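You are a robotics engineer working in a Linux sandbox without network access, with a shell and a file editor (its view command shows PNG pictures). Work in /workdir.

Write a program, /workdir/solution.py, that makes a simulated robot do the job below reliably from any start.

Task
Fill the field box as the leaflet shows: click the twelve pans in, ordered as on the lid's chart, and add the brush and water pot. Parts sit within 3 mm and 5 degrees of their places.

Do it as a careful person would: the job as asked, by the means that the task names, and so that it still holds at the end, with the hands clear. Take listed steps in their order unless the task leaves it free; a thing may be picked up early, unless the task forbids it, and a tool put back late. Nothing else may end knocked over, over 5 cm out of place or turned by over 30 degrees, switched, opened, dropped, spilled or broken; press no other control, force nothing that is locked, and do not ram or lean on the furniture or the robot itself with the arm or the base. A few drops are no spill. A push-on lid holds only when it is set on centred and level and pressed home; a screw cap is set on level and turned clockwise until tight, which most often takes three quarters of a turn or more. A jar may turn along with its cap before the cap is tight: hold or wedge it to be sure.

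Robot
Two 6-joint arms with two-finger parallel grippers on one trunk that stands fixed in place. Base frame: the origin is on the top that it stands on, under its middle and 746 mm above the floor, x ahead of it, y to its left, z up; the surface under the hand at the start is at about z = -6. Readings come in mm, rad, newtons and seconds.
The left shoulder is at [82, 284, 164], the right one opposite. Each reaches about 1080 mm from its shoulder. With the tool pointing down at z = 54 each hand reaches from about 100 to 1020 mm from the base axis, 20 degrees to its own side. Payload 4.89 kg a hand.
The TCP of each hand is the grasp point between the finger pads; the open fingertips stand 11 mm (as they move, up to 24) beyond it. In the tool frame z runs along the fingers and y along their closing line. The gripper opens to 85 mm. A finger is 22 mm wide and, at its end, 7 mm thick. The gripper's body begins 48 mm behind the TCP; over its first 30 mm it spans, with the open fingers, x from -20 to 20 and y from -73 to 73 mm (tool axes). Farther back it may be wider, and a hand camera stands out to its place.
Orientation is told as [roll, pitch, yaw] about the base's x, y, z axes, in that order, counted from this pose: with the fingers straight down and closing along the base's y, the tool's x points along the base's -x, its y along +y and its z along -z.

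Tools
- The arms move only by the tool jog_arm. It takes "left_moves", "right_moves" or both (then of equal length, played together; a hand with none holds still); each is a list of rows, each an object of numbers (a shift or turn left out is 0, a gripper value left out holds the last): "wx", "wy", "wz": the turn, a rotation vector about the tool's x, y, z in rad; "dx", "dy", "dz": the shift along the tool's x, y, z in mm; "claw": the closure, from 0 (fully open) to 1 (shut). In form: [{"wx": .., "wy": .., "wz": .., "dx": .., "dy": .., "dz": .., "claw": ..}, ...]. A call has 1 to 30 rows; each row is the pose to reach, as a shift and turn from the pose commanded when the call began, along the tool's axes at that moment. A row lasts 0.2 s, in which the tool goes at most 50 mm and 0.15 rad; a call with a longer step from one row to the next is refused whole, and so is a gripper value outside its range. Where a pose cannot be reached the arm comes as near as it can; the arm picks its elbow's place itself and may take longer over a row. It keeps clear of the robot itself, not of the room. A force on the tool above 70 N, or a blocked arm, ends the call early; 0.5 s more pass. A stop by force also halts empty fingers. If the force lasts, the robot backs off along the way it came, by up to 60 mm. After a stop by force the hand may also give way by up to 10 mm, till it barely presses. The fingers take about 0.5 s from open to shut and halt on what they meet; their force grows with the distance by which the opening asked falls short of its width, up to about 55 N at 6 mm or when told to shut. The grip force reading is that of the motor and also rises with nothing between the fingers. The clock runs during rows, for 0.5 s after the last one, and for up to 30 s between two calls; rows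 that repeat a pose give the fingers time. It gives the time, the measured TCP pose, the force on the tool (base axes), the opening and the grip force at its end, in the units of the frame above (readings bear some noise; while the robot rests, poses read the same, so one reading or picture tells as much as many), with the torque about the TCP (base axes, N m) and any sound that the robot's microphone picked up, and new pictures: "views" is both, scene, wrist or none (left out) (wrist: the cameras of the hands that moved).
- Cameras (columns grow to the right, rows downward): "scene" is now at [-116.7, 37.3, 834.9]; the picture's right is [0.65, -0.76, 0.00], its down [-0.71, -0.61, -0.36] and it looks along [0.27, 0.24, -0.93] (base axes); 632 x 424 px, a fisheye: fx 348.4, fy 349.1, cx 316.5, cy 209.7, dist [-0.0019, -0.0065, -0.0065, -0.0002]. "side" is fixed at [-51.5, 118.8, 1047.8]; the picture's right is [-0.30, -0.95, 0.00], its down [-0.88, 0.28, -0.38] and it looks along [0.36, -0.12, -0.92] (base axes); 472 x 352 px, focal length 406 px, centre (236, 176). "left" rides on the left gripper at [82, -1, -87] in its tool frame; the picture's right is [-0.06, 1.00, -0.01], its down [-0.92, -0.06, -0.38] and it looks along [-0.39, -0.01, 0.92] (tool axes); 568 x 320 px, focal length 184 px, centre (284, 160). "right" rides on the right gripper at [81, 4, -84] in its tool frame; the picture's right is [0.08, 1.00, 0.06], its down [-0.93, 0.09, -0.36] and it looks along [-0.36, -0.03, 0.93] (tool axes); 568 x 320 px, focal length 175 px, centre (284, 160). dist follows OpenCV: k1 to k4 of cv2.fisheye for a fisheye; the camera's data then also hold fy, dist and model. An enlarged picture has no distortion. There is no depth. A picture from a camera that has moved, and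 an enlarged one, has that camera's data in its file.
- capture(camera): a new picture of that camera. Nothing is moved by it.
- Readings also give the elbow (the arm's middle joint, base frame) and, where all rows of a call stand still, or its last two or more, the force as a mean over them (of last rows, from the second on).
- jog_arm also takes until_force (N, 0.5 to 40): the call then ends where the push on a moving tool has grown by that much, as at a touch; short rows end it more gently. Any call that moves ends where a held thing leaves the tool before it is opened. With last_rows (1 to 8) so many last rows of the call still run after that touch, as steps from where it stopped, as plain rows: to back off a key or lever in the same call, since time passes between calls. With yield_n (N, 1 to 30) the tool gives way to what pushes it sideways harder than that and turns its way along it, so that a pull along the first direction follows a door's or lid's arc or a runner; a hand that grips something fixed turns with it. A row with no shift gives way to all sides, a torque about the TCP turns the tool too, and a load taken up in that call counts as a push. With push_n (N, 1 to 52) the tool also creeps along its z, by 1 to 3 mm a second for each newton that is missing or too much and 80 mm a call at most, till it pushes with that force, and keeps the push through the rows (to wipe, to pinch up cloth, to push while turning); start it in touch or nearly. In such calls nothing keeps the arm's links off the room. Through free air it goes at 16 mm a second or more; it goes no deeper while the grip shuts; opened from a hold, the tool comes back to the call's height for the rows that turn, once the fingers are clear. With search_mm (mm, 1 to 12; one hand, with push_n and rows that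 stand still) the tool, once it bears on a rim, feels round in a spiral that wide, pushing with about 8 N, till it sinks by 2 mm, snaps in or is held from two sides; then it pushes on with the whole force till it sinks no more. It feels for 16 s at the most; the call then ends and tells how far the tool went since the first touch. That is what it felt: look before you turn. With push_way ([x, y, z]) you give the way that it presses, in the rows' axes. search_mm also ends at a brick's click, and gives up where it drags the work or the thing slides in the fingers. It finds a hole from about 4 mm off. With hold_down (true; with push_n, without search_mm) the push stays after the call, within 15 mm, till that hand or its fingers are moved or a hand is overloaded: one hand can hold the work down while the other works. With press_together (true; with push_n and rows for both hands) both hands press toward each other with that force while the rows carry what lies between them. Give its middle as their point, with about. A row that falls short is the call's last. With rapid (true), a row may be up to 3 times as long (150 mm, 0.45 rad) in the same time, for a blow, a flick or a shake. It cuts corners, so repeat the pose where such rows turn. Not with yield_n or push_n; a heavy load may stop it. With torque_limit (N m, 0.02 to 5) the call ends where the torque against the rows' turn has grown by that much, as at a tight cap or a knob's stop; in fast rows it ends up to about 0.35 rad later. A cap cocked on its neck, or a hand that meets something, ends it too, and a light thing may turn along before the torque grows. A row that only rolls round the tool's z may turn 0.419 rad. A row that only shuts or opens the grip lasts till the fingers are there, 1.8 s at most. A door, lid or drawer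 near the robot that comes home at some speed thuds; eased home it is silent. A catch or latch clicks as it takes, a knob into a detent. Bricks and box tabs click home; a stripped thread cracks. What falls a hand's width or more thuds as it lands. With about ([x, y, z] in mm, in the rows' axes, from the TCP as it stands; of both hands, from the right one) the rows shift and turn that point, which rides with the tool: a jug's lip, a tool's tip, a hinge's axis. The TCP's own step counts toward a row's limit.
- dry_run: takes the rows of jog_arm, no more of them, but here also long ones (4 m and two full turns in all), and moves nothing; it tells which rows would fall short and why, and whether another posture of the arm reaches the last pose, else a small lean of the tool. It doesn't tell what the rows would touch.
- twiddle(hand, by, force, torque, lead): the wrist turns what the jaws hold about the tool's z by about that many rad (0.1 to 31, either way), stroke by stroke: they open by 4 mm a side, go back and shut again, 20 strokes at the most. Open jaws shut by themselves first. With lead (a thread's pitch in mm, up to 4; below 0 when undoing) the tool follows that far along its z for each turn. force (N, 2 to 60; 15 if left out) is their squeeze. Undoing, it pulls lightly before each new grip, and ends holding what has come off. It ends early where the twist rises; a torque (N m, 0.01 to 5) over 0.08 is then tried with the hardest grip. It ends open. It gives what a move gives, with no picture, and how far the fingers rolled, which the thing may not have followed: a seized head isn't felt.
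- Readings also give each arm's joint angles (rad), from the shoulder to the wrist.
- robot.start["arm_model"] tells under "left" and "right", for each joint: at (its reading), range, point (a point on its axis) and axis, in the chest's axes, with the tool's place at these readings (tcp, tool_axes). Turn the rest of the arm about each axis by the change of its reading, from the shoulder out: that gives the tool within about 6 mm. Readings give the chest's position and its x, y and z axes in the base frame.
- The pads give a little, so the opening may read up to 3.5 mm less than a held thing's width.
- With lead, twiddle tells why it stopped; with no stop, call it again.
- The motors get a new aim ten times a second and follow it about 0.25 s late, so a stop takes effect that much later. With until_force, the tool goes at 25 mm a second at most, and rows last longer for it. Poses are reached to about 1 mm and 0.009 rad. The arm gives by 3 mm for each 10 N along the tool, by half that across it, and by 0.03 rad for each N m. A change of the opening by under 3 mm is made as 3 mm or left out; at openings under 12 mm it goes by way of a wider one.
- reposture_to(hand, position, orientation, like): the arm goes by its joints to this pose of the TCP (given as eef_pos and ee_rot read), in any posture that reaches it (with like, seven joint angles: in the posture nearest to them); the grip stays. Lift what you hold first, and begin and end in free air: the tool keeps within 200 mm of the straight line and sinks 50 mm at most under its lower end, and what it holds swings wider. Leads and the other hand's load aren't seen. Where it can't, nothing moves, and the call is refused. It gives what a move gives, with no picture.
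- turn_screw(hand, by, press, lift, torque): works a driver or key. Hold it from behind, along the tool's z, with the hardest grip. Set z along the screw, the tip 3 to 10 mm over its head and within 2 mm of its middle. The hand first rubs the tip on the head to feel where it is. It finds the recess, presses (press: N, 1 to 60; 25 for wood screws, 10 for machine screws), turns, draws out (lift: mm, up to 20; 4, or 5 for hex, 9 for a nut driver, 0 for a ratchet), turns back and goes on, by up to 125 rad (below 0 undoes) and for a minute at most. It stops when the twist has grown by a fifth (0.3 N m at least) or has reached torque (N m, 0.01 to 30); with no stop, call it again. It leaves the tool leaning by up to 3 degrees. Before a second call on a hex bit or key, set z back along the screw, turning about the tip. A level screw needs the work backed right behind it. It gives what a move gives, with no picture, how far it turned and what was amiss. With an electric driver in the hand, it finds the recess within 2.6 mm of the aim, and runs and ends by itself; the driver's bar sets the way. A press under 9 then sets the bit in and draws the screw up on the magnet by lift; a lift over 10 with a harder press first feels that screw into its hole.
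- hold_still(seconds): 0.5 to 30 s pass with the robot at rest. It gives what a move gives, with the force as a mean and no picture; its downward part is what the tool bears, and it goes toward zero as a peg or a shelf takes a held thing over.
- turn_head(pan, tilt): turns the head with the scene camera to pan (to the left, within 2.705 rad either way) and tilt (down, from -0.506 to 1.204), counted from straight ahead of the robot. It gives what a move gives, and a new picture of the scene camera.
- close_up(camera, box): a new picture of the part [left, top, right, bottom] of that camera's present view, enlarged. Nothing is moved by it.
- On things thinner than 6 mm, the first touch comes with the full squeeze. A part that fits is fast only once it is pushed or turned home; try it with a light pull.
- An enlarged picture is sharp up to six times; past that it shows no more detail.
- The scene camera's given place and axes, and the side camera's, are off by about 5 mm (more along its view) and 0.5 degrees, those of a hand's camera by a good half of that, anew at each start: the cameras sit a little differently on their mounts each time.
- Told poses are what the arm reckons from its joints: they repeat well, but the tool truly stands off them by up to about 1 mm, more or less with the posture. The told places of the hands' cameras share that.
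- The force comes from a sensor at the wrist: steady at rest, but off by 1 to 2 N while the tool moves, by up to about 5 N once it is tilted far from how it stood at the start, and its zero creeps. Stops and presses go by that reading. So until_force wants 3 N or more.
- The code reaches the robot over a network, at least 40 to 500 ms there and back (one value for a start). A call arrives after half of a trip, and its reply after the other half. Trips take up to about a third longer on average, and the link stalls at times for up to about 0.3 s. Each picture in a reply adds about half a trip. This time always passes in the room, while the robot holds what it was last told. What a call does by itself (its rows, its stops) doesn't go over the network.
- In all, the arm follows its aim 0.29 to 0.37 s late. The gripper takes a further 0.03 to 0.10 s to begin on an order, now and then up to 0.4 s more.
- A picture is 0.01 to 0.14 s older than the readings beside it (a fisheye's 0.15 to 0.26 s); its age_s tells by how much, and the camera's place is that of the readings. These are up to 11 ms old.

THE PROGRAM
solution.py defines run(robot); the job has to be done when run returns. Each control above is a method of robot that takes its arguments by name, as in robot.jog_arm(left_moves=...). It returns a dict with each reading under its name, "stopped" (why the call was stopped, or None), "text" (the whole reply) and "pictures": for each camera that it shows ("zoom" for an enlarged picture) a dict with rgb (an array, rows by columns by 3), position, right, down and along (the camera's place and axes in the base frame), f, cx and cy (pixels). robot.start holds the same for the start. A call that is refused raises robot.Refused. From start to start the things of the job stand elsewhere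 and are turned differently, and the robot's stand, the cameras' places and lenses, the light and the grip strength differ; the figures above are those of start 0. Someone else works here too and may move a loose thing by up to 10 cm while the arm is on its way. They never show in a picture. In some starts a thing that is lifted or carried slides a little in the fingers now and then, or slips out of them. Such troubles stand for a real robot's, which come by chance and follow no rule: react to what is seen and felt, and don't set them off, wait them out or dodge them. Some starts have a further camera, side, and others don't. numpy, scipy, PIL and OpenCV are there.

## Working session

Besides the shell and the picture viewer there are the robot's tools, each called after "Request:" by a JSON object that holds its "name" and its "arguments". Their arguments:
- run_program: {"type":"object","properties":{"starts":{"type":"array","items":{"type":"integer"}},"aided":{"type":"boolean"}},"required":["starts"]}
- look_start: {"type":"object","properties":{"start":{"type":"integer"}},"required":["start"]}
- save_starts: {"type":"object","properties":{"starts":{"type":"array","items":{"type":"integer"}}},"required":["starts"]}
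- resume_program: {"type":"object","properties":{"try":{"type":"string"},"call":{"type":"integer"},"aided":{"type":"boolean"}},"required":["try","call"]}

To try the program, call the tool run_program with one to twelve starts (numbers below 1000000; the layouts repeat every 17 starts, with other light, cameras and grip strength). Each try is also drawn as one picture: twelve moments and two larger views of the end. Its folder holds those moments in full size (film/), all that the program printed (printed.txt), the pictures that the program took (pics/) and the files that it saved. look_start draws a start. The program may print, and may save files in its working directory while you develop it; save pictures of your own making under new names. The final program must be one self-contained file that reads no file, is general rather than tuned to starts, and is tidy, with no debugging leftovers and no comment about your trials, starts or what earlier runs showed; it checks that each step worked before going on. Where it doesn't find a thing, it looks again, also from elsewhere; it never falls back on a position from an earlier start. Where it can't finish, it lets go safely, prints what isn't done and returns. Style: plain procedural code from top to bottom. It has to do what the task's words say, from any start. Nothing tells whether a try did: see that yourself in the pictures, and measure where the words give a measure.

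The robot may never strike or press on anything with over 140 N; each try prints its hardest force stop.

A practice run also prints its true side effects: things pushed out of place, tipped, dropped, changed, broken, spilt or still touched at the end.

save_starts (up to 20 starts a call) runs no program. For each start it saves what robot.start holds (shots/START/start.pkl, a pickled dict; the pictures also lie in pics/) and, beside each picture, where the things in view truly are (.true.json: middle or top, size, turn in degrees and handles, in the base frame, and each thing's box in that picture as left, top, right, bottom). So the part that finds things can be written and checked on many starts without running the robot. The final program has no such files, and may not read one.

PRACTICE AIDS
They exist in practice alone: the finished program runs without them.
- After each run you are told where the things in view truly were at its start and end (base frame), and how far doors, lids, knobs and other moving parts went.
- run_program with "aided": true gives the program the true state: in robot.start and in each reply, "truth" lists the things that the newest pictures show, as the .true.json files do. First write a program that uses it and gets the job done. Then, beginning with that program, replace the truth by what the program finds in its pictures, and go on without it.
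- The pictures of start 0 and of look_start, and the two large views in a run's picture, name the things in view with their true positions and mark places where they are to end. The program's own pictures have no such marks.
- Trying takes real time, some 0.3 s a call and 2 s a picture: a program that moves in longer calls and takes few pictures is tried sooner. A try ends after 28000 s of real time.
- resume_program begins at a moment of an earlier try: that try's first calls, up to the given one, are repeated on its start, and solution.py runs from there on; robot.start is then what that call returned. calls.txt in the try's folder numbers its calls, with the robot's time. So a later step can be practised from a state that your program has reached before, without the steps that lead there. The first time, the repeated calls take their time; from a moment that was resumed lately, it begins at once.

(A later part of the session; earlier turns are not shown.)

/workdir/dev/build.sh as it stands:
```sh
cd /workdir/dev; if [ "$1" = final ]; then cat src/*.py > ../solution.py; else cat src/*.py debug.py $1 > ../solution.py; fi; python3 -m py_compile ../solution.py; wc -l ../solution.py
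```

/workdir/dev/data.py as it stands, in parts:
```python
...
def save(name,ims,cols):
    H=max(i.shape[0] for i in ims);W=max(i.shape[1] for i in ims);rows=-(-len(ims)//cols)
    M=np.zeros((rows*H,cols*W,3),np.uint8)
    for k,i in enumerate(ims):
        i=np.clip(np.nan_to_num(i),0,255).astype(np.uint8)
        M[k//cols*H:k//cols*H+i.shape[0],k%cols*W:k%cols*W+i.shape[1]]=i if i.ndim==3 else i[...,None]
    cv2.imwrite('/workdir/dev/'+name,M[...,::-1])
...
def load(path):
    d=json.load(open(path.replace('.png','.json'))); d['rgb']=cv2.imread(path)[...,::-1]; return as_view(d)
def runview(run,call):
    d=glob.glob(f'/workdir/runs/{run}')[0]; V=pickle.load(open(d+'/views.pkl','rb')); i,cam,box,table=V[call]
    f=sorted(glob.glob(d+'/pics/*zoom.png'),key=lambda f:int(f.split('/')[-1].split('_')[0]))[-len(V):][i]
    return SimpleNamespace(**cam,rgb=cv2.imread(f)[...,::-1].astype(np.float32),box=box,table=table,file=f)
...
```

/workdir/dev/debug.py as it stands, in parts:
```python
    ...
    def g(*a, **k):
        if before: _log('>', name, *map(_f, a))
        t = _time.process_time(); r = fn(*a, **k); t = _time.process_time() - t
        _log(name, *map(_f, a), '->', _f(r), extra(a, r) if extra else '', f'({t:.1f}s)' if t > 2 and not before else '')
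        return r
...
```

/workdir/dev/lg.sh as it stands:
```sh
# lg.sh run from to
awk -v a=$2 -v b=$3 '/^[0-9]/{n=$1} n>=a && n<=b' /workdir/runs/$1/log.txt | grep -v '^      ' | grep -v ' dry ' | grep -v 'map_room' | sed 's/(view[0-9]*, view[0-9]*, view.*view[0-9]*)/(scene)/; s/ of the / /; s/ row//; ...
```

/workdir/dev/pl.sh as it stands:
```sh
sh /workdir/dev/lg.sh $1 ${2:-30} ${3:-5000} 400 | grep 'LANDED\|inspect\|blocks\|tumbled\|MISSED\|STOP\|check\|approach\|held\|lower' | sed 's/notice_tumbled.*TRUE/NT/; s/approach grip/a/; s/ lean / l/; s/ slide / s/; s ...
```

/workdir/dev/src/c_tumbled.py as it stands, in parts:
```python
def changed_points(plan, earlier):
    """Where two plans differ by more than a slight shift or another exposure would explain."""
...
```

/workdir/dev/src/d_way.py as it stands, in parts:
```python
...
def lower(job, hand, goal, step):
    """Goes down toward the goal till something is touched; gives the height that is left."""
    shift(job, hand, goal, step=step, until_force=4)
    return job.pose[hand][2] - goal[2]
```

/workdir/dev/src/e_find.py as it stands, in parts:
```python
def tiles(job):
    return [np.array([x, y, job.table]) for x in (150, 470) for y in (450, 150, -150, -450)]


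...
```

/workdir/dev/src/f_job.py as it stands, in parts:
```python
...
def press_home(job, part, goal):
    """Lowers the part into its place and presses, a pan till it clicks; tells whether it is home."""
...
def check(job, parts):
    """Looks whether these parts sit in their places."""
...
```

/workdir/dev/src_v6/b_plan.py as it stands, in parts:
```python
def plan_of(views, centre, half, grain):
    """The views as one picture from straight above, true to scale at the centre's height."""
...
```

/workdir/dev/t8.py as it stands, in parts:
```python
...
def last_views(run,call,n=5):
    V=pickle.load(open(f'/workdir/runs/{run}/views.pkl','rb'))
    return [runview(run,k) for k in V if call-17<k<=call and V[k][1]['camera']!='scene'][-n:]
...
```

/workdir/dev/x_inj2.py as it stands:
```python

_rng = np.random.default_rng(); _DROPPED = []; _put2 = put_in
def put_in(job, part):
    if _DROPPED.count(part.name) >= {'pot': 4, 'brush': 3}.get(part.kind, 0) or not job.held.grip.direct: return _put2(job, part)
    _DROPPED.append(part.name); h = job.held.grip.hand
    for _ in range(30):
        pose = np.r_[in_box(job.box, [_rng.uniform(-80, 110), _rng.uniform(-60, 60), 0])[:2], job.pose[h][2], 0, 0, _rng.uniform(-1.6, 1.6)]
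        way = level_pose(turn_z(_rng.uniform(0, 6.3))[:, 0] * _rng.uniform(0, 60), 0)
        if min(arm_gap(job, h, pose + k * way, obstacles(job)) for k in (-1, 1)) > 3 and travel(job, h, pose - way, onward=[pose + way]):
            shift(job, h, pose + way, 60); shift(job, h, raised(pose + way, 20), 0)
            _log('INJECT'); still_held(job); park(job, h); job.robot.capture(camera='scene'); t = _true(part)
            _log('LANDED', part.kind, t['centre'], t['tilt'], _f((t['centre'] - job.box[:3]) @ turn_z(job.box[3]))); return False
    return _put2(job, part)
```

Request:
{"name": "resume_program", "arguments": {"try": "039_start103", "call": 705, "aided": true}}

```text
start 103: the program ran to its end; ended at 1550 s after 428 calls; force stops 0; side effects: none; picture: runs/044_start103/film.png
truly, at the start (base frame, mm): field box middle [317.0, -16.0, 7.0], turned -84.0 degrees; travel brush middle [376.0, 241.0, 13.0], turned 29.0 degrees; steel water pot middle [328.0, -352.0, 20.0], turned 167.0 degrees; primrose paint pan middle [167.0, -103.0, 2.0], turned 154.0 degrees; marigold paint pan middle [289.0, -254.0, 8.0], turned 100.0 degrees; vermilion paint pan middle [301.0, -303.0, 8.0], turned -54.0 degrees; magenta paint pan middle [364.0, -310.0, 8.0], turned 151.0 degrees; violet paint pan middle [230.0, 364.0, 2.0], turned -106.0 degrees; cobalt paint pan middle [353.0, 184.0, 8.0], turned 171.0 degrees; turquoise paint pan middle [104.0, -62.0, 2.0], turned -45.0 degrees; leaf green paint pan middle [297.0, 248.0, 8.0], turned 94.0 degrees; buff paint pan middle [468.0, -214.0, 2.0], turned 146.0 degrees; sepia paint pan middle [350.0, -246.0, 8.0], turned 21.0 degrees; slate paint pan middle [207.0, 188.0, 8.0], turned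 5.0 degrees; lamp black paint pan middle [459.0, 168.0, 2.0], turned 22.0 degrees; field box leaflet middle [615.0, 15.0, 129.0], turned -88.0 degrees
truly, at the end (base frame, mm): field box middle [320.0, -17.0, 7.0], turned -86.0 degrees; travel brush middle [319.0, 7.0, 14.0], turned -87.0 degrees; steel water pot middle [326.0, -104.0, 18.0], turned 25.0 degrees; primrose paint pan middle [344.0, 68.0, 8.0], turned -86.0 degrees; marigold paint pan middle [346.0, 45.0, 8.0], turned 94.0 degrees; vermilion paint pan middle [347.0, 22.0, 8.0], turned -86.0 degrees; magenta paint pan middle [349.0, -1.0, 8.0], turned 94.0 degrees; violet paint pan middle [351.0, -24.0, 8.0], turned -86.0 degrees; cobalt paint pan middle [352.0, -47.0, 8.0], turned 94.0 degrees; turquoise paint pan middle [285.0, 64.0, 8.0], turned 95.0 degrees; leaf green paint pan middle [287.0, 41.0, 8.0], turned 94.0 degrees; buff paint pan middle [288.0, 18.0, 8.0], turned 94.0 degrees; sepia paint pan middle [290.0, -5.0, 8.0], turned 94.0 degrees; slate paint pan middle [292.0, -28.0, 8.0], turned -86.0 degrees; lamp black paint pan middle [293.0, -51.0, 8.0], turned 93.0 degrees
truly, parts that move: field box lid turns from 0 (shut) to 180 (open) degrees: 180 at the start, 180 to 180 on the way, 180 at the end
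The field box is filled.
```

```bash
cd /workdir; cat > dev/pp.sh <<'E'
sh /workdir/dev/pl.sh $1 $2 $3 | grep -v 'MISSED\| a \(left\|right\) w4. [-0-9.]* l0 s0 sp 10\|NT\|blocks (scene\|lower.*> -\?0\.' | cut -c1-105
E
sh dev/pp.sh 044_start103; sh dev/lg.sh 044_start103 0 999 150 | grep 'sight_box\|follow_box' | cut -c1-100 | tail -12
```

```text
49 inspect pot[301.0 -364.4 36.6 0 0 0] E[1.0 -0.4 1.3] -166 tilt 0 (2.1s)
62 LANDED pot [325.0, -100.0, 18.0] 0 [113.7 0.7 15.1]
78 inspect pot[325.2 -99.4 35.9 0 0 0] E[0.2 0.6 2.6] -149 tilt 0 
91 LANDED pot [325.0, -95.0, 24.0] 21 [108.7 1.1 21.1]
99 blocks (view94) 190 (pot[321.9 -101.0 37.1 -0 -0.306 0.949] E[-0.4 -2.2 -1.5] -131 tilt 21, 0.31)
99 blocks (view98) 376 (pot[324.8 -103.4 39.5 -0 0.367 -1.479] E[-0.7 -2.9 1.3] 90 tilt 21, 0.41)
117 inspect pot[325.5 -100.8 39.9 0 0.354 -1.477] E[0.0 -0.5 1.5] 90 tilt 21 
130 LANDED pot [401.0, 64.0, 18.0] 0 [-43.6 89.8 15.1]
146 inspect pot[400.6 64.6 34.5 0 0 0] E[-0.4 0.6 1.2] 167 tilt 0 (2.1s)
159 LANDED pot [219.0, 9.0, 14.0] 0 [-3.6 -96.0 11.1]
175 inspect pot[218.6 9.4 30.3 0 0 0] E[-0.4 0.4 1.0] -128 tilt 0 
188 LANDED pot [170.0, -42.0, 14.0] 180 [43.2 -149.0 11.1]
214 inspect pot[171.2 -41.0 28.7 0 0 0.410] E[1.2 1.0 -0.6] -158 tilt 180 (3.4s)
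228 LANDED pot [460.0, 41.0, 18.0] 0 [-15.8 146.8 15.1]
244 inspect pot[459.2 41.0 34.5 0 0 0] E[-0.8 0.0 1.2] -176 tilt 0 
257 LANDED pot [317.0, 107.0, 26.0] 35 [-93.3 9.6 23.1]
265 blocks (view259) 319 (wall[324.5 116.3 39.6 0 0.433 0.930] E[2.4 2.3 -5.1] -102 tilt 35, 0.34)
265 blocks (view263) 450 (wall[323.8 115.8 40.5 0 0.420 0.916] E[1.7 2.1 -4.3] -103 tilt 35, 0.46)
273 inspect pot[315.6 116.3 36.9 0 0 0] E[-1.4 9.3 -4.4] -155 tilt 35 
286 LANDED pot [474.0, 2.0, 18.0] 0 [24.2 157.5 15.1]
302 inspect pot[474.0 2.2 34.1 0 0 0] E[0.0 0.2 0.8] 164 tilt 0 
315 LANDED pot [332.0, -46.0, 31.0] 10 [60.4 12.1 28.1]
341 inspect pot[332.9 -48.2 47.5 -0 0.150 -1.536] E[0.8 0.1 1.3] 126 tilt 10 
354 LANDED pot [326.0, -97.0, 24.0] 18 [110.8 2.0 21.1]
380 inspect pot[324.6 -101.4 39.6 0 -0.325 1.207] E[0.3 0.2 1.1] -109 tilt 18 
391 measure_held -> True [-1.0 -0.1 -8.5 -0.002 -0.002 -3.133] 
395 lower 324.1 -97.7 > 10.90 
405 check None [True_] 
424 check None [True_, True_, True_, True_, True_, True_, True_, True_, True_, True_, True_, True_, True_
99 follow_box (scene) -> True [315.0 13.2 2.9 -1.489 0.981] 
138 follow_box (scene) -> True [315.0 13.2 2.9 -1.489 0.981] 
167 follow_box (scene) -> True [315.0 13.2 2.9 -1.489 0.981] 
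196 follow_box (scene) -> True [315.0 13.2 2.9 -1.489 0.981] 
236 follow_box (scene) -> True [315.0 13.2 2.9 -1.489 0.981] 
265 follow_box (scene) -> True [315.0 13.2 2.9 -1.489 0.981] 
294 follow_box (scene) -> True [315.0 13.2 2.9 -1.489 0.981] 
323 follow_box (scene) -> True [315.0 13.2 2.9 -1.489 0.981] 
362 follow_box (scene) -> True [315.0 13.2 2.9 -1.489 0.981] 
390 sight_box right 3.13 89.80 -> view390 [315.1 13.5 2.9 -1.489 0.981] 
402 sight_box right 3.14 100 85 -> view402 [319.2 9.4 2.9 -1.513 0.981] 
408 sight_box right 3.14 100 85 -> view408 [319.2 9.5 2.9 -1.512 0.981] 
```

```bash
cd /workdir/dev; cat x_inj.py; diff x_inj.py x_inj2.py; python3 lint.py; cat sm.py
```

```text
_rng = np.random.default_rng(); _DROPPED = []; _put2 = put_in
def put_in(job, part):
    if part.name in _DROPPED or part.kind not in _KINDS: return _put2(job, part)
    _DROPPED.append(part.name); h = job.held.grip.hand
    for _ in range(30):
        pose = np.r_[in_box(job.box, [_rng.uniform(-80, 80), _rng.uniform(-55, 55), 80]), 0, _rng.uniform(1.2, 1.6) if part.kind == 'pan' else _rng.uniform(0, 0.3), _rng.uniform(-3.1, 3.1)]
        if arm_gap(job, h, pose, obstacles(job)) > 3 and travel(job, h, raised(pose * [1, 1, 1, 1, 0, 1], 20), onward=[pose]):
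            shift(job, h, pose); shift(job, h, pose, WIDE); shift(job, h, raised(pose * [1, 1, 1, 1, 0, 1], 20), 0)
            _log('INJECT'); still_held(job); return False
    return _put2(job, part)
_KINDS = ('pan',)
4c4
<     if part.name in _DROPPED or part.kind not in _KINDS: return _put2(job, part)
---
>     if _DROPPED.count(part.name) >= {'pot': 4, 'brush': 3}.get(part.kind, 0) or not job.held.grip.direct: return _put2(job, part)
7,10c7,12
<         pose = np.r_[in_box(job.box, [_rng.uniform(-80, 80), _rng.uniform(-55, 55), 80]), 0, _rng.uniform(1.2, 1.6) if part.kind == 'pan' else _rng.uniform(0, 0.3), _rng.uniform(-3.1, 3.1)]
<         if arm_gap(job, h, pose, obstacles(job)) > 3 and travel(job, h, raised(pose * [1, 1, 1, 1, 0, 1], 20), onward=[pose]):
<             shift(job, h, pose); shift(job, h, pose, WIDE); shift(job, h, raised(pose * [1, 1, 1, 1, 0, 1], 20), 0)
<             _log('INJECT'); still_held(job); return False
---
>         pose = np.r_[in_box(job.box, [_rng.uniform(-80, 110), _rng.uniform(-60, 60), 0])[:2], job.pose[h][2], 0, 0, _rng.uniform(-1.6, 1.6)]
>         way = level_pose(turn_z(_rng.uniform(0, 6.3))[:, 0] * _rng.uniform(0, 60), 0)
>         if min(arm_gap(job, h, pose + k * way, obstacles(job)) for k in (-1, 1)) > 3 and travel(job, h, pose - way, onward=[pose + way]):
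>             shift(job, h, pose + way, 60); shift(job, h, raised(pose + way, 20), 0)
>             _log('INJECT'); still_held(job); park(job, h); job.robot.capture(camera='scene'); t = _true(part)
>             _log('LANDED', part.kind, t['centre'], t['tilt'], _f((t['centre'] - job.box[:3]) @ turn_z(job.box[3]))); return False
12d13
< _KINDS = ('pan',)
long lines: []
import re,sys,glob
# one-line summary of unusual events per run
for f in sorted(glob.glob('/workdir/runs/'+sys.argv[1]+'/log.txt'),key=lambda f:int(re.search(r'start(\d+)',f)[1])):
    L=open(f).read().split('\n'); ev=[]
    for l in L:
        n=l.split(' ')[0]
        if 'LOST' in l: ev.append(n+':LOST')
        elif ' STOP ' in l and 'held thing left' not in l: ev.append(n+':STOP')
        elif re.search(r'press_home.*-> False',l): ev.append(n+':press')
        elif re.search(r' inspect.*-> None',l): ev.append(n+':gone')
        elif re.search(r'measure_held.*-> False',l): ev.append(n+':held')
        elif re.search(r'sight_box.*-> None',l): ev.append(n+':sight')
        elif re.search(r'calibrate.*-> False',l): ev.append(n+':cal')
        elif re.search(r' check .*False',l): ev.append(n+':check')
        elif 'LEAFLET' in l: ev.append(n+':LEAFLET')
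        elif 'TIGHT' in l and int(l.split()[3])<-5: ev.append(n+':t'+l.split()[3])
        elif 'MISSED' in l: ev.append(n+':miss')
        elif '> set_down' in l: ev.append('r')
    print(f.split('/')[-2],L[-2].split(' ')[0],*ev)
```

```bash
cd /workdir/dev; cp -r src src_v7; sh build.sh x_inj.py
```

```text
1576 ../solution.py
```

Request:
{"name": "run_program", "arguments": {"starts": [205,209,214,218], "aided": true}}

```text
start 205: the program ran to its end; ended at 6125 s after 3592 calls; force stops 0; side effects: none; picture: runs/045_start205/film.png
truly, at the start (base frame, mm): field box middle [317.0, -16.0, 7.0], turned -84.0 degrees; travel brush middle [368.0, 254.0, 13.0], turned 29.0 degrees; steel water pot middle [328.0, -352.0, 20.0], turned 167.0 degrees; primrose paint pan middle [167.0, -103.0, 2.0], turned 154.0 degrees; marigold paint pan middle [289.0, -254.0, 8.0], turned 100.0 degrees; vermilion paint pan middle [301.0, -303.0, 8.0], turned -54.0 degrees; magenta paint pan middle [364.0, -310.0, 8.0], turned 151.0 degrees; violet paint pan middle [230.0, 364.0, 2.0], turned -106.0 degrees; cobalt paint pan middle [353.0, 184.0, 8.0], turned 171.0 degrees; turquoise paint pan middle [104.0, -62.0, 2.0], turned -45.0 degrees; leaf green paint pan middle [297.0, 248.0, 8.0], turned 94.0 degrees; buff paint pan middle [468.0, -214.0, 2.0], turned 146.0 degrees; sepia paint pan middle [350.0, -246.0, 8.0], turned 21.0 degrees; slate paint pan middle [207.0, 188.0, 8.0], turned 5.0 degrees; lamp black paint pan middle [459.0, 168.0, 2.0], turned 22.0 degrees; field box leaflet middle [615.0, 15.0, 129.0], turned -88.0 degrees
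truly, at the end (base frame, mm): field box middle [323.0, -8.0, 7.0], turned -88.0 degrees; travel brush middle [322.0, 18.0, 14.0], turned -88.0 degrees; steel water pot middle [326.0, -95.0, 18.0], turned -96.0 degrees; primrose paint pan middle [350.0, 76.0, 8.0], turned 92.0 degrees; marigold paint pan middle [350.0, 53.0, 8.0], turned -88.0 degrees; vermilion paint pan middle [351.0, 29.0, 8.0], turned -88.0 degrees; magenta paint pan middle [352.0, 6.0, 8.0], turned 92.0 degrees; violet paint pan middle [353.0, -17.0, 8.0], turned -89.0 degrees; cobalt paint pan middle [353.0, -40.0, 8.0], turned -89.0 degrees; turquoise paint pan middle [291.0, 74.0, 8.0], turned -88.0 degrees; leaf green paint pan middle [291.0, 51.0, 8.0], turned 92.0 degrees; buff paint pan middle [292.0, 28.0, 8.0], turned 92.0 degrees; sepia paint pan middle [293.0, 4.0, 8.0], turned 92.0 degrees; slate paint pan middle [342.0, 91.0, 21.0], turned -88.0 degrees; lamp black paint pan middle [294.0, -42.0, 8.0], turned -89.0 degrees
truly, parts that move: field box lid turns from 0 (shut) to 180 (open) degrees: 180 at the start, 180 to 180 on the way, 180 at the end
Trouble: the pan 5 of the front row would not go in
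Trouble: the pan 5 of the front row is nowhere to be seen
Trouble: the pan 5 of the front row is nowhere to be seen
Not in place: pan 5 of the front row

start 209: the program ran to its end; ended at 13660 s after 8325 calls; force stops 1, the hardest at 83 N; side effects: none; picture: runs/045_start209/film.png
truly, at the start (base frame, mm): field box middle [247.0, 109.0, 2.0], turned -86.0 degrees; travel brush middle [155.0, 326.0, 10.0], turned -3.0 degrees; steel water pot middle [322.0, -317.0, 10.0], turned -136.0 degrees; primrose paint pan middle [358.0, -139.0, 4.0], turned 58.0 degrees; marigold paint pan middle [301.0, -81.0, 4.0], turned -98.0 degrees; vermilion paint pan middle [289.0, -168.0, 4.0], turned 92.0 degrees; magenta paint pan middle [274.0, 382.0, 4.0], turned 141.0 degrees; violet paint pan middle [261.0, 516.0, -3.0], turned -37.0 degrees; cobalt paint pan middle [330.0, 321.0, 4.0], turned -73.0 degrees; turquoise paint pan middle [76.0, 95.0, -3.0], turned -55.0 degrees; leaf green paint pan middle [237.0, -81.0, 4.0], turned 57.0 degrees; buff paint pan middle [446.0, -90.0, -3.0], turned 9.0 degrees; sepia paint pan middle [113.0, 149.0, -3.0], turned -24.0 degrees; slate paint pan middle [354.0, -51.0, 4.0], turned -63.0 degrees; lamp black paint pan middle [97.0, 240.0, -3.0], turned 117.0 degrees; field box leaflet middle [575.0, 125.0, 125.0], turned -81.0 degrees
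truly, at the end (base frame, mm): field box middle [253.0, 110.0, 2.0], turned -86.0 degrees; travel brush middle [252.0, 138.0, 10.0], turned -86.0 degrees; steel water pot middle [260.0, 18.0, 15.0], turned -42.0 degrees; primrose paint pan middle [278.0, 199.0, 4.0], turned -86.0 degrees; marigold paint pan middle [280.0, 174.0, 4.0], turned -86.0 degrees; vermilion paint pan middle [282.0, 150.0, 4.0], turned 94.0 degrees; magenta paint pan middle [283.0, 126.0, 4.0], turned -86.0 degrees; violet paint pan middle [343.0, 96.0, 2.0], turned 89.0 degrees; cobalt paint pan middle [287.0, 77.0, 4.0], turned -86.0 degrees; turquoise paint pan middle [216.0, 194.0, 4.0], turned 94.0 degrees; leaf green paint pan middle [218.0, 170.0, 4.0], turned 94.0 degrees; buff paint pan middle [220.0, 146.0, 5.0], turned 94.0 degrees; sepia paint pan middle [222.0, 122.0, 4.0], turned -86.0 degrees; slate paint pan middle [223.0, 97.0, 4.0], turned 94.0 degrees; lamp black paint pan middle [225.0, 73.0, 4.0], turned 94.0 degrees; field box leaflet middle [577.0, 125.0, 125.0], turned -81.0 degrees
truly, parts that move: field box lid turns from 0 (shut) to 180 (open) degrees: 180 at the start, 180 to 180 on the way, 180 at the end
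Trouble: the pan 5 of the back row would not go in
Trouble: the pan 3 of the front row would not go in
Trouble: the pan 6 of the front row would not go in
Trouble: the pan 5 of the back row is nowhere to be seen
Trouble: the pan 3 of the front row would not go in
Trouble: the pan 5 of the back row is nowhere to be seen
Not in place: pan 5 of the back row

start 214: the program ran to its end; ended at 10165 s after 5265 calls; force stops 5, the hardest at 549 N; side effects: field tray0 was pushed out of place; pressed on studio bench with the arm or base; pressed on wally- with the arm or base; picture: runs/045_start214/film.png
truly, at the start (base frame, mm): field box middle [309.0, -81.0, 8.0], turned -93.0 degrees; travel brush middle [337.0, 345.0, 4.0], turned -4.0 degrees; steel water pot middle [473.0, -326.0, 15.0], turned 110.0 degrees; primrose paint pan middle [264.0, -391.0, 9.0], turned -120.0 degrees; marigold paint pan middle [299.0, -284.0, 9.0], turned -82.0 degrees; vermilion paint pan middle [256.0, 255.0, 9.0], turned -72.0 degrees; magenta paint pan middle [349.0, 157.0, 9.0], turned 39.0 degrees; violet paint pan middle [461.0, 68.0, 3.0], turned 167.0 degrees; cobalt paint pan middle [326.0, -327.0, 9.0], turned -97.0 degrees; turquoise paint pan middle [226.0, 337.0, 3.0], turned -7.0 degrees; leaf green paint pan middle [396.0, 92.0, 9.0], turned 170.0 degrees; buff paint pan middle [437.0, -167.0, 3.0], turned 13.0 degrees; sepia paint pan middle [216.0, -364.0, 9.0], turned -56.0 degrees; slate paint pan middle [335.0, -259.0, 9.0], turned -69.0 degrees; lamp black paint pan middle [122.0, -20.0, 3.0], turned -146.0 degrees; field box leaflet middle [642.0, -111.0, 131.0], turned -97.0 degrees
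truly, at the end (base frame, mm): field box middle [558.0, 187.0, 8.0], turned -81.0 degrees; travel brush middle [554.0, 212.0, 17.0], turned -82.0 degrees; steel water pot middle [572.0, 102.0, 19.0], turned -152.0 degrees; primrose paint pan middle [574.0, 273.0, 9.0], turned -81.0 degrees; marigold paint pan middle [578.0, 250.0, 9.0], turned 99.0 degrees; vermilion paint pan middle [581.0, 227.0, 9.0], turned -81.0 degrees; magenta paint pan middle [585.0, 205.0, 9.0], turned 99.0 degrees; violet paint pan middle [589.0, 182.0, 9.0], turned -81.0 degrees; cobalt paint pan middle [592.0, 159.0, 9.0], turned 99.0 degrees; turquoise paint pan middle [516.0, 263.0, 9.0], turned -81.0 degrees; leaf green paint pan middle [520.0, 241.0, 9.0], turned -81.0 degrees; buff paint pan middle [564.0, 168.0, 8.0], turned -171.0 degrees; sepia paint pan middle [527.0, 195.0, 9.0], turned -80.0 degrees; slate paint pan middle [531.0, 172.0, 9.0], turned -80.0 degrees; lamp black paint pan middle [534.0, 150.0, 9.0], turned -82.0 degrees; field box leaflet middle [683.0, -153.0, 131.0], turned -93.0 degrees
truly, parts that move: field box lid turns from 0 (shut) to 180 (open) degrees: 180 at the start, 122.1 to 180 on the way, 180 at the end
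Trouble: row 2 steps farther than a row can; nothing moved
Trouble: the pan 3 of the front row would not go in
Trouble: the pan 3 of the front row would not go in
Not in place: pan 3 of the front row

start 218: the program ran to its end; ended at 10851 s after 6632 calls; force stops 0; side effects: none; picture: runs/045_start218/film.png
truly, at the start (base frame, mm): field box middle [298.0, -99.0, 7.0], turned -90.0 degrees; travel brush middle [180.0, 263.0, 17.0], turned 147.0 degrees; steel water pot middle [55.0, -163.0, 15.0], turned -177.0 degrees; primrose paint pan middle [464.0, -411.0, 2.0], turned 41.0 degrees; marigold paint pan middle [361.0, 129.0, 9.0], turned 93.0 degrees; vermilion paint pan middle [344.0, 264.0, 9.0], turned -105.0 degrees; magenta paint pan middle [398.0, -342.0, 8.0], turned -18.0 degrees; violet paint pan middle [394.0, 322.0, 2.0], turned -21.0 degrees; cobalt paint pan middle [316.0, 132.0, 9.0], turned 15.0 degrees; turquoise paint pan middle [388.0, -301.0, 8.0], turned 88.0 degrees; leaf green paint pan middle [331.0, -367.0, 8.0], turned 104.0 degrees; buff paint pan middle [478.0, -283.0, 2.0], turned 35.0 degrees; sepia paint pan middle [148.0, 66.0, 2.0], turned -106.0 degrees; slate paint pan middle [323.0, -291.0, 8.0], turned -112.0 degrees; lamp black paint pan middle [473.0, 126.0, 2.0], turned 67.0 degrees; field box leaflet middle [625.0, -70.0, 129.0], turned -85.0 degrees
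truly, at the end (base frame, mm): field box middle [302.0, -95.0, 7.0], turned -90.0 degrees; travel brush middle [302.0, -68.0, 16.0], turned -90.0 degrees; steel water pot middle [303.0, -188.0, 20.0], turned -84.0 degrees; primrose paint pan middle [333.0, -6.0, 9.0], turned 90.0 degrees; marigold paint pan middle [333.0, -31.0, 9.0], turned 89.0 degrees; vermilion paint pan middle [333.0, -56.0, 9.0], turned 91.0 degrees; magenta paint pan middle [333.0, -80.0, 9.0], turned -90.0 degrees; violet paint pan middle [334.0, -105.0, 9.0], turned -90.0 degrees; cobalt paint pan middle [334.0, -130.0, 9.0], turned 90.0 degrees; turquoise paint pan middle [270.0, -6.0, 9.0], turned -89.0 degrees; leaf green paint pan middle [270.0, -31.0, 9.0], turned -89.0 degrees; buff paint pan middle [270.0, -56.0, 10.0], turned -90.0 degrees; sepia paint pan middle [270.0, -81.0, 9.0], turned -89.0 degrees; slate paint pan middle [443.0, -96.0, 12.0], turned -87.0 degrees; lamp black paint pan middle [270.0, -130.0, 9.0], turned -90.0 degrees; field box leaflet middle [664.0, -115.0, 129.0], turned -85.0 degrees
truly, parts that move: field box lid turns from 0 (shut) to 180 (open) degrees: 180 at the start, 180 to 180 on the way, 180 at the end
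Trouble: the pan 2 of the back row is nowhere to be seen
Trouble: the pan 3 of the front row would not go in
Trouble: the pan 5 of the front row would not go in
Trouble: the pan 2 of the back row is nowhere to be seen
Trouble: the pan 3 of the front row would not go in
Trouble: the pan 5 of the front row would not go in
Trouble: the pan 5 of the front row is nowhere to be seen
Not in place: pan 5 of the front row
```

```bash
cd /workdir; grep -n ' STOP ' runs/045_start214/log.txt | grep -v 'held thing left' | cut -c1-230 | head -20; grep -n ' STOP ' runs/045_start209/log.txt | grep -v 'held thing left' | cut -c1-230 | head -5; grep '> fill_in' runs/045_start214/log.txt | cut -c1-50 | tr '\n' ';'
```

```text
1161:1659    jog right [346.7, -90.8, 50.0] [115.4, 63.4, -83.0] 38.8  STOP stopped in row 3 (right hand): the force on the tool passed its limit at 310 N (the readings are from after the stop); the command
1162:1660    jog right [352.3, -97.1, 91.1] [2.1, -2.0, -0.9] 0.0  STOP stopped in row 1 (right hand): the arm was blocked (forearm on something outside); the commanded pose is now the measured one
1166:1664    jog right [464.5, -25.0, 157.6] [239.0, 5.0, 199.6] 0.0  STOP stopped in row 1 (right hand): the force on the tool passed its limit at 549 N (the readings are from after the stop); the command
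1173:1671    jog right [612.8, 25.0, 213.8] [11.0, -6.1, 4.6] 62.4  STOP stopped in row 1 (right hand): the force on the tool passed its limit at 118 N (the readings are from after the stop); the command
1180:1678    jog right [599.2, 5.4, 213.2] [2.5, -2.1, 0.4] 57.2  STOP stopped in row 3 (right hand): the force on the tool passed its limit at 86 N (the readings are from after the stop); the commande
1184:1682    jog right [609.9, 9.1, 215.4] [21.3, -10.6, 11.6] 54.0  STOP stopped in row 1 (right hand): the arm was blocked (arm near the robot's body); the commanded pose is now the measured one
1188:1686    jog right [611.5, 8.0, 218.3] [13.4, 9.9, 4.3] 56.4  STOP stopped in row 1 (right hand): the arm was blocked (arm near the robot's body); the commanded pose is now the measured one
1200:1698    jog right [573.8, -9.0, 199.9] [8.9, 3.8, 0.9] 56.8  STOP stopped in row 3 (right hand): the arm was blocked (arm near the robot's body); the commanded pose is now the measured one
1352:1926    jog right [568.3, 96.0, 46.2] [0.7, -0.4, -0.1] 40.8  STOP stopped in row 4 (right hand): it sank and bears again, or is held from two sides; the commanded pose is now the measured one
1586:2486    jog left [588.9, 291.4, 96.4] [0.1, -0.2, -0.7] 84.8  STOP stopped in row 21 (left hand): the arm was blocked (hand on something outside); the commanded pose is now the measured one
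1587:2488    jog left [625.0, 292.2, 98.0] [0.4, -0.2, -0.8] 84.8  STOP stopped in row 14 (left hand): the arm was blocked (hand on something outside); the commanded pose is now the measured one
1588:2490    jog left [633.1, 292.7, 101.4] [0.3, 0.1, -1.0] 84.8  STOP stopped in row 22 (left hand): the arm was blocked (hand on something outside); the commanded pose is now the measured one
1589:2494    jog left [589.7, 291.7, 94.8] [0.4, 0.0, -0.4] 84.8  STOP stopped in row 4 (left hand): the arm was blocked (hand on something outside); the commanded pose is now the measured one
1590:2497    jog left [635.1, 290.1, 96.1] [0.1, 0.2, -1.0] 84.8  STOP stopped in row 4 (left hand): the arm was blocked (hand on something outside); the commanded pose is now the measured one
1591:2499    jog left [624.5, 292.9, 96.5] [0.3, 0.1, -0.7] 84.8  STOP stopped in row 4 (left hand): the arm was blocked (hand on something outside); the commanded pose is now the measured one
1592:2501    jog left [628.5, 296.5, 100.1] [0.2, 0.1, -0.2] 84.8  STOP stopped in row 12 (left hand): the arm was blocked (hand on something outside); the commanded pose is now the measured one
1593:2503    jog left [620.9, 296.0, 101.6] [0.1, -0.1, -0.6] 84.8  STOP stopped in row 4 (left hand): the arm was blocked (hand on something outside); the commanded pose is now the measured one
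1623:2579    jog left [584.4, 233.5, 98.8] [0.4, -0.2, -0.2] 84.8  STOP stopped in row 21 (left hand): the arm was blocked (hand on something outside); the commanded pose is now the measured one
1624:2582    jog left [606.1, 231.1, 99.6] [-0.3, 0.2, -0.7] 84.8  STOP stopped in row 7 (left hand): the arm was blocked (hand on something outside); the commanded pose is now the measured one
1654:2657    jog left [566.8, 140.7, 105.0] [0.3, -0.2, -0.6] 84.8  STOP stopped in row 22 (left hand): the arm was blocked (hand on something outside); the commanded pose is now the measured one
2877:3424    jog right [280.8, -199.9, 27.7] [-0.6, 1.7, 0.0] 30.7  STOP stopped in row 19 (right hand): the force on the tool passed its limit at 83 N (the readings are from after the stop); the command
62 > fill_in  pan 1 of the back row;205 > fill_in  pan 2 of the back row;355 > fill_in  pan 4 of the back row;513 > fill_in  pan 3 of the back row;672 > fill_in  pan 5 of the back row;734 > fill_in  pan 6 of the back row;853 > fill_in  pan 1 of the front row;1177 > fill_in  pan 2 of the front row;1323 > fill_in  pan 4 of the front row;1641 > fill_in  pan 3 of the front row;1662 > fill_in  pan 5 of the front row;1769 > fill_in  pan 6 of the front row;1851 > fill_in  brush;1891 > fill_in  water pot;1953 > fill_in  pan 3 of the front row;3676 > fill_in  pan 3 of the front row;
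```

```bash
cd /workdir; sh dev/lg.sh 045_start214 1641 1672 190 | grep -v '   fit\|^      '; grep -n '^ *16[56][0-9]' runs/045_start214/calls.txt | cut -c1-250 | sed -n 5,16p
```

```text
1641 fit pan (view1641) moved [0.2 0.1 0.3 -0.009 0.006 0.007] q 1.00 ERR sepia [0.1 -0.4 0.8] -0 tilt 0
1641 check (pan 4 front) -> None [True_] 
1641 fill_in pan 4 front -> None 
1641 > fill_in pan 3 front
1643 approach grip right w18 yaw 1.80 lean 0 slide 0 sp 10 rise 0 False 
1649 notice (view1649) 1 
1649 fit pan (view1646, view1649) moved [0.1 1.1 -2.0 0.003 0.014 0.002] q 1.00 ERR buff p [-0.0 -0.5 0.6] -0 tilt 0
1649 fit pan (view1646, view1649) moved [0.3 4.9 -10.0 0.003 0.014 0.002] q 1.00 ERR buff p [-0.0 -0.6 0.6] -0 tilt 0
1649 fit pan (view1646, view1649) moved [0.5 8.7 -18.0 0.004 0.014 0.002] q 1.00 ERR buff p [-0.0 -0.6 0.7] -0 tilt 0
1649 inspect pan[437.0 -167.5 8.7 0 0 0.223]#9:0.07/0.25 ERR buff p [0.0 -0.5 0.6] -0 tilt 0 
1651 approach grip right w18 yaw 1.79 lean 0 slide 0 sp 10 rise 0 False 
1653 lower right [437.0 -167.5 28.1 0 0 1.794] 3 -> -0.33 
1655 pick_up pan 3 front pan[435.0 -168.3 12.1 0 0 0.225]#9:0.04/0.23 ERR buff p [-2.0 -1.3 -51.9] -0 tilt 0 -> True 
1655 width 18.4 18.48 17.6
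1659 jog right [346.7, -90.8, 50.0] [115.4, 63.4, -83.0] 38.8 STOP stopped in 3 (right hand): the force on the tool passed its limit at 310 N (the readings are from after the stop); the comm
1660 jog right [352.3, -97.1, 91.1] [2.1, -2.0, -0.9] 0.0 STOP stopped in 1 (right hand): the arm was blocked (forearm on something outside); the commanded pose is now the measured one
1660 INJECT
1660 LOST pan [352.3 -97.1 91.1 -0.850 1.321 1.876] from [437.0 -167.5 8.7 0 0 0.223] boxXY [37.0 44.5 87.2]
1662 > fill_in pan 5 front
1664 jog right [464.5, -25.0, 157.6] [239.0, 5.0, 199.6] 0.0 STOP stopped in 1 (right hand): the force on the tool passed its limit at 549 N (the readings are from after the stop); the comma
1670 LEAFLET MOVED [642.0, -111.0, 131.0] [681.0, -118.0, 131.0]
1671 jog right [612.8, 25.0, 213.8] [11.0, -6.1, 4.6] 62.4 STOP stopped in 1 (right hand): the force on the tool passed its limit at 118 N (the readings are from after the stop); the command
1654:1654 2973.0 s jog_arm
1655:1655 2974.5 s jog_arm
1656:1656 2974.8 s dry_run
1657:1657 2978.7 s jog_arm
1658:1658 2982.1 s jog_arm
1659:1659 2984.3 s jog_arm
1660:1660 2986.5 s jog_arm
1661:1661 2986.8 s dry_run
1662:1662 2987.6 s dry_run
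1663:1663 2989.5 s jog_arm
1664:1664 2990.2 s dry_run
1665:1665 2990.5 s dry_run
```

```bash
cd /workdir; for r in 205 209 218; do grep '> fill_in' runs/045_start$r/log.txt | sed 's/> fill_in  //; s/pan //; s/ of the //; s/ack row//; s/ront row//' | tr '\n' ';'; echo; done; grep -n 'passed its limit' runs/045_start209/log.txt | cut -c1-200; sh dev/lg.sh 045_start214 3420 3426 170
```

```text
63 1b;298 2b;378 4b;456 3b;591 5b;708 6b;816 1f;896 2f;1065 4f;1401 3f;1684 5f;3162 6f;3278 brush;3308 water pot;3368 5f;3483 5f;
62 1b;257 2b;359 4b;514 3b;668 5b;2208 6b;2282 1f;2442 2f;2506 4f;2671 3f;3848 5f;3915 6f;5458 brush;5678 water pot;5735 5b;5925 3f;7031 6f;7184 5b;8268 3f;
62 1b;199 2b;1117 4b;1555 3b;1674 5b;1746 6b;1894 1f;1968 2f;2190 4f;2304 3f;3409 5f;3856 6f;4085 brush;4407 water pot;4464 2b;4552 3f;5734 5f;6265 2b;6322 3f;6362 5f;
2877:3424    jog right [280.8, -199.9, 27.7] [-0.6, 1.7, 0.0] 30.7  STOP stopped in row 19 (right hand): the force on the tool passed its limit at 83 N (the readings are from after the stop); the comm
3420 follow_box (scene) -> True [556.1 211.1 3.9 -1.416 0.973] 
3420 notice (view3413) 1 
3420 blocks (view3417) 429 (back[638.0 287.6 15.5 0.407 -0.098 -1.531] ERR primro [66.0 14.2 1.8] -7 tilt 0, 0.45)
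3420 blocks (view3418) 3450 (back[634.8 288.5 18.7 -0.540 0.455 1.372] ERR primro [63.0 13.1 5.8] 160 tilt 0, 0.41)
3420 blocks (view3419) 4465 (back[529.1 -210.5 16.8 0.273 -0.480 -0.283] ERR lamp b [-2.4 -359.8 3.5] 66 tilt 0, 0.42)
3420 blocks (view3420) 2161 (end[624.1 -409.6 26.1 0.004 0.062 1.143] ERR lamp b [89.6 -560.4 2.5] 147 tilt 0, 0.39)
3420 notice_tumbled (view3413) (end[605.0 161.4 28.8 0.136 0.267 0.427] ERR cobalt [8.8 2.6 5.8] -75 tilt 0) (17s) TRUE []
3423 approach grip left w18 yaw 0.38 lean -0.35 slide -5 sp 10 rise 0 True 
```

```bash
cd /workdir; cat > dev/pq.sh <<'E'
sh /workdir/dev/lg.sh $1 $2 $3 400 | grep 'INJECT\|inspect\|tumbled\|STOP\|check\|approach\|_held\|lower\|set_down\|press_home\|width' | grep -v 'let_go\|^[0-9]* set_down' | sed 's/notice_tumbled (view[0-9]*)/NT/; s/approach grip/a/; s/ lean / l/; s/ slide / s/; s/ yaw / /; s/ERR [a-z ]*\[/E[/g; s/lower \(left\|right\) \[\([^ ]* [^ ]*\) [^]]*\] [0-9.]* ->/lower>/; s/check.*->/check/; s/press_home.*->/press/; s/([0-9.]*s)//; s/NT.*TRUE/NT/' | awk '/ a (left|right)/{if(p=="inspect"){$1="";printf "%s",$0}; p="a"; next} /lower>| width/{$1=""; printf "%s",$0; next} {p=$2; printf "\n%s",$0}' | cut -c1-175; echo
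E
sh dev/pq.sh 045_start205 1684 2300
```

```text
1684 check None [True_] 
1692 inspect pan[207.7 187.9 13.2 0 0 0.089]#10:0.02/0.25 E[0.7 -0.1 0.1] 0 tilt 0  a left w29 0.09 l0 s0 sp 10 rise 0 True lower> -0.72 width 29.7 29.49 18.4
1703 INJECT
1713 NT [('slate', [332.0, 87.0, 21.0], 91)]
1731 inspect None 
1742 NT [('slate', [332.0, 87.0, 21.0], 91)]
1759 inspect None 
1770 NT [('slate', [332.0, 87.0, 21.0], 91)]
1788 inspect None 
1798 NT [('slate', [332.0, 87.0, 21.0], 91)]
1815 inspect None 
1826 NT [('slate', [332.0, 87.0, 21.0], 91)]
1844 inspect None 
1898 NT [('slate', [332.0, 87.0, 21.0], 91)]
1916 inspect None 
1970 NT [('slate', [332.0, 87.0, 21.0], 91)]
1988 inspect None 
2042 NT [('slate', [332.0, 87.0, 21.0], 91)]
2060 inspect None 
2114 NT [('slate', [332.0, 87.0, 21.0], 91)]
2132 inspect None  a left w29 0.10 l-0.7 s5 sp 10 rise 4 False
2186 inspect None 
2240 NT [('slate', [332.0, 87.0, 21.0], 91)]
2258 inspect None  a left w19 1.67 l-0.7 s0 sp 10 rise 4 False
```

```bash
cd /workdir; sh dev/lg.sh 045_start205 1703 1790 170 | grep -v '   fit' | head -30; cd dev; cat pv.py; python3 pv.py 045_start205 3 1721 1731 1711
```

```text
1703 INJECT
1703 LOST pan [350.8 38.0 100.7 -0.004 -0.005 -0.461] from [207.7 187.9 13.2 0 0 0.089] boxXY [-22.3 36.0 98.6]
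1713 follow_box (scene) -> True [319.2 12.2 2.1 -1.470 0.983] 
1713 notice (view1706) 3 
1713 blocks (view1707) 1257 (back[308.1 78.1 12.8 -0.199 -0.201 0.085] ERR slate [-22.8 -9.9 -13.1] 89 tilt 91, 0.38)
1713 blocks (view1708) 1221 (flank[261.5 12.8 16.1 -0.100 -0.149 0.100] ERR buff p [-23.0 -9.0 -1.0] -90 tilt 0, 0.32)
1713 blocks (view1711) 6693 (flank[633.3 235.5 17.7 0.081 0.084 -1.361] ERR lamp b [174.9 68.4 6.4] -100 tilt 0, 0.38)
1713 blocks (view1712) 4772 (back[555.7 -50.3 16.2 0.110 -0.056 0.118] ERR cobalt [203.9 -7.7 3.1] 92 tilt 0, 0.42)
1713 notice_tumbled (view1706) (back[308.1 78.1 12.8 -0.199 -0.201 0.085] ERR slate [-22.8 -9.9 -13.1] 89 tilt 91) (23s) TRUE [('slate', [332.0, 87.0, 21.0], 91)]
1715 approach grip left w19 yaw -1.46 lean 0.35 slide 11 sp 10 rise 4 False 
1721 notice (view1721) 1 
1731 inspect None (4.4s)
1731 pick_up pan 5 front back[308.1 78.1 12.8 -0.199 -0.201 0.085] ERR slate [-22.8 -9.9 -13.1] 89 tilt 91 -> False (4.9s)
1731 MISSED
1742 follow_box (scene) -> True [319.2 12.2 2.1 -1.470 0.983] 
1742 notice (view1735) 3 
1742 blocks (view1736) 1259 (flank[257.3 48.9 16.0 -0.013 -0.159 0.124] ERR leaf g [-25.2 5.0 -1.2] -89 tilt 0, 0.33)
1742 blocks (view1737) 1222 (flank[280.5 -66.3 20.4 0.222 -0.461 -1.540] ERR sepia [-6.3 -68.3 4.3] 176 tilt 0, 0.35)
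1742 blocks (view1740) 6499 (back[555.3 99.5 10.7 0.256 -0.085 0.207] ERR lamp b [96.4 -67.2 3.8] -10 tilt 0, 0.39)
1742 blocks (view1741) 4761 (back[556.3 -51.1 15.5 -0.138 -0.044 -0.071] ERR cobalt [204.5 -9.8 2.4] 81 tilt 0, 0.39)
1742 notice_tumbled (view1735) (flank[358.9 -58.0 17.9 0.177 0.129 -1.408] ERR cobalt [8.3 -14.6 0.8] 4 tilt 0) (21s) TRUE [('slate', [332.0, 87.0, 21.0], 91)]
1744 approach grip right w29 yaw -1.34 lean 0.35 slide -5 sp 10 rise 4 False 
1750 notice (view1750) 0
1759 inspect None (4.5s)
1759 pick_up pan 5 front flank[358.9 -58.0 17.9 0.177 0.129 -1.408] ERR cobalt [8.3 -14.6 0.8] 4 tilt 0 -> False (4.8s)
1759 MISSED
1770 follow_box (scene) -> True [319.2 12.2 2.1 -1.470 0.983] 
1770 notice (view1763) 3 
1770 blocks (view1764) 1257 (back[306.7 77.6 15.5 -0.206 -0.201 0.092] ERR turquo [25.8 9.7 2.6] 89 tilt 0, 0.35)
1770 blocks (view1765) 1215 (flank[289.3 -65.9 17.0 0.298 0.028 -1.417] ERR sepia [3.0 -63.3 0.1] -177 tilt 0, 0.32)
from data import *
# pv.py run cols call...
def one(c):
    run,c=c.split(':') if ':' in c else (sys.argv[1],c)
    V=pickle.load(open(glob.glob(f'/workdir/runs/{run}')[0]+'/views.pkl','rb')); k=min(V,key=lambda k:abs(k-int(c)))
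    im=runview(run,k).rgb.astype(np.uint8).copy()
    if im.shape[0]>330: im=cv2.resize(im,None,fx=320/im.shape[0],fy=320/im.shape[0],interpolation=cv2.INTER_AREA)
    return cv2.putText(im,f'{run[4:]} {k}',(3,12),0,.45,(255,255,0),1)
save('a.png',[one(c) for c in sys.argv[3:]],int(sys.argv[2]))
```

```bash
cd /workdir/dev; cat > t.py <<'E'
from data import *
run=sys.argv[1]; c=int(sys.argv[2])
V=pickle.load(open(f'/workdir/runs/{run}/views.pkl','rb'))
H=[k for k in V if V[k][1]['camera']=='scene']; G=[H[i:i+8] for i in range(0,len(H),8)]
print([(g[0],*V[g[0]][2][[0,1,3]].round(2).tolist()) for g in G[1:] if g[0]<=c])
now=[g for g in G if g[0]<=c][-1]; then=[g for g in G if g[0]<=int(sys.argv[3])][-1]
ims=[]
for i in (1,5):
    a,b=runview(run,now[i]),runview(run,then[i]); tile=tiles(a)[i]
    P=[plan_of([o],tile+[0,0,14],(175,165),1.5) for o in (a,b)]
    pts=changed_points(*P); im=P[0].rgb.copy()
    for p in ((pts-P[0].points[0,0])/1.5).astype(int): im[p[1],p[0]]=(255,0,255)
    print(len(pts)); ims+=[cv2.resize(x,None,fx=1.5,fy=1.5) for x in (P[1].rgb,P[0].rgb,im)]
save('a.png',ims,3)
E
python3 t.py 045_start205 1713 62
```

```text
[(56, 315.0, 9.79, -1.47), (85, 315.0, 9.79, -1.47), (323, 314.92, 9.59, -1.47), (400, 314.4, 10.0, -1.46), (517, 314.41, 9.7, -1.46), (644, 315.18, 11.26, -1.46), (732, 315.14, 12.19, -1.46), (841, 315.76, 11.36, -1.45), (948, 317.3, 12.22, -1.47), (1087, 317.23, 12.52, -1.47), (1115, 317.23, 12.52, -1.47), (1425, 316.85, 12.23, -1.47), (1479, 318.85, 12.23, -1.47), (1507, 318.85, 12.23, -1.47), (1535, 318.85, 12.23, -1.47), (1706, 317.23, 12.21, -1.47)]
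3110
7956
```

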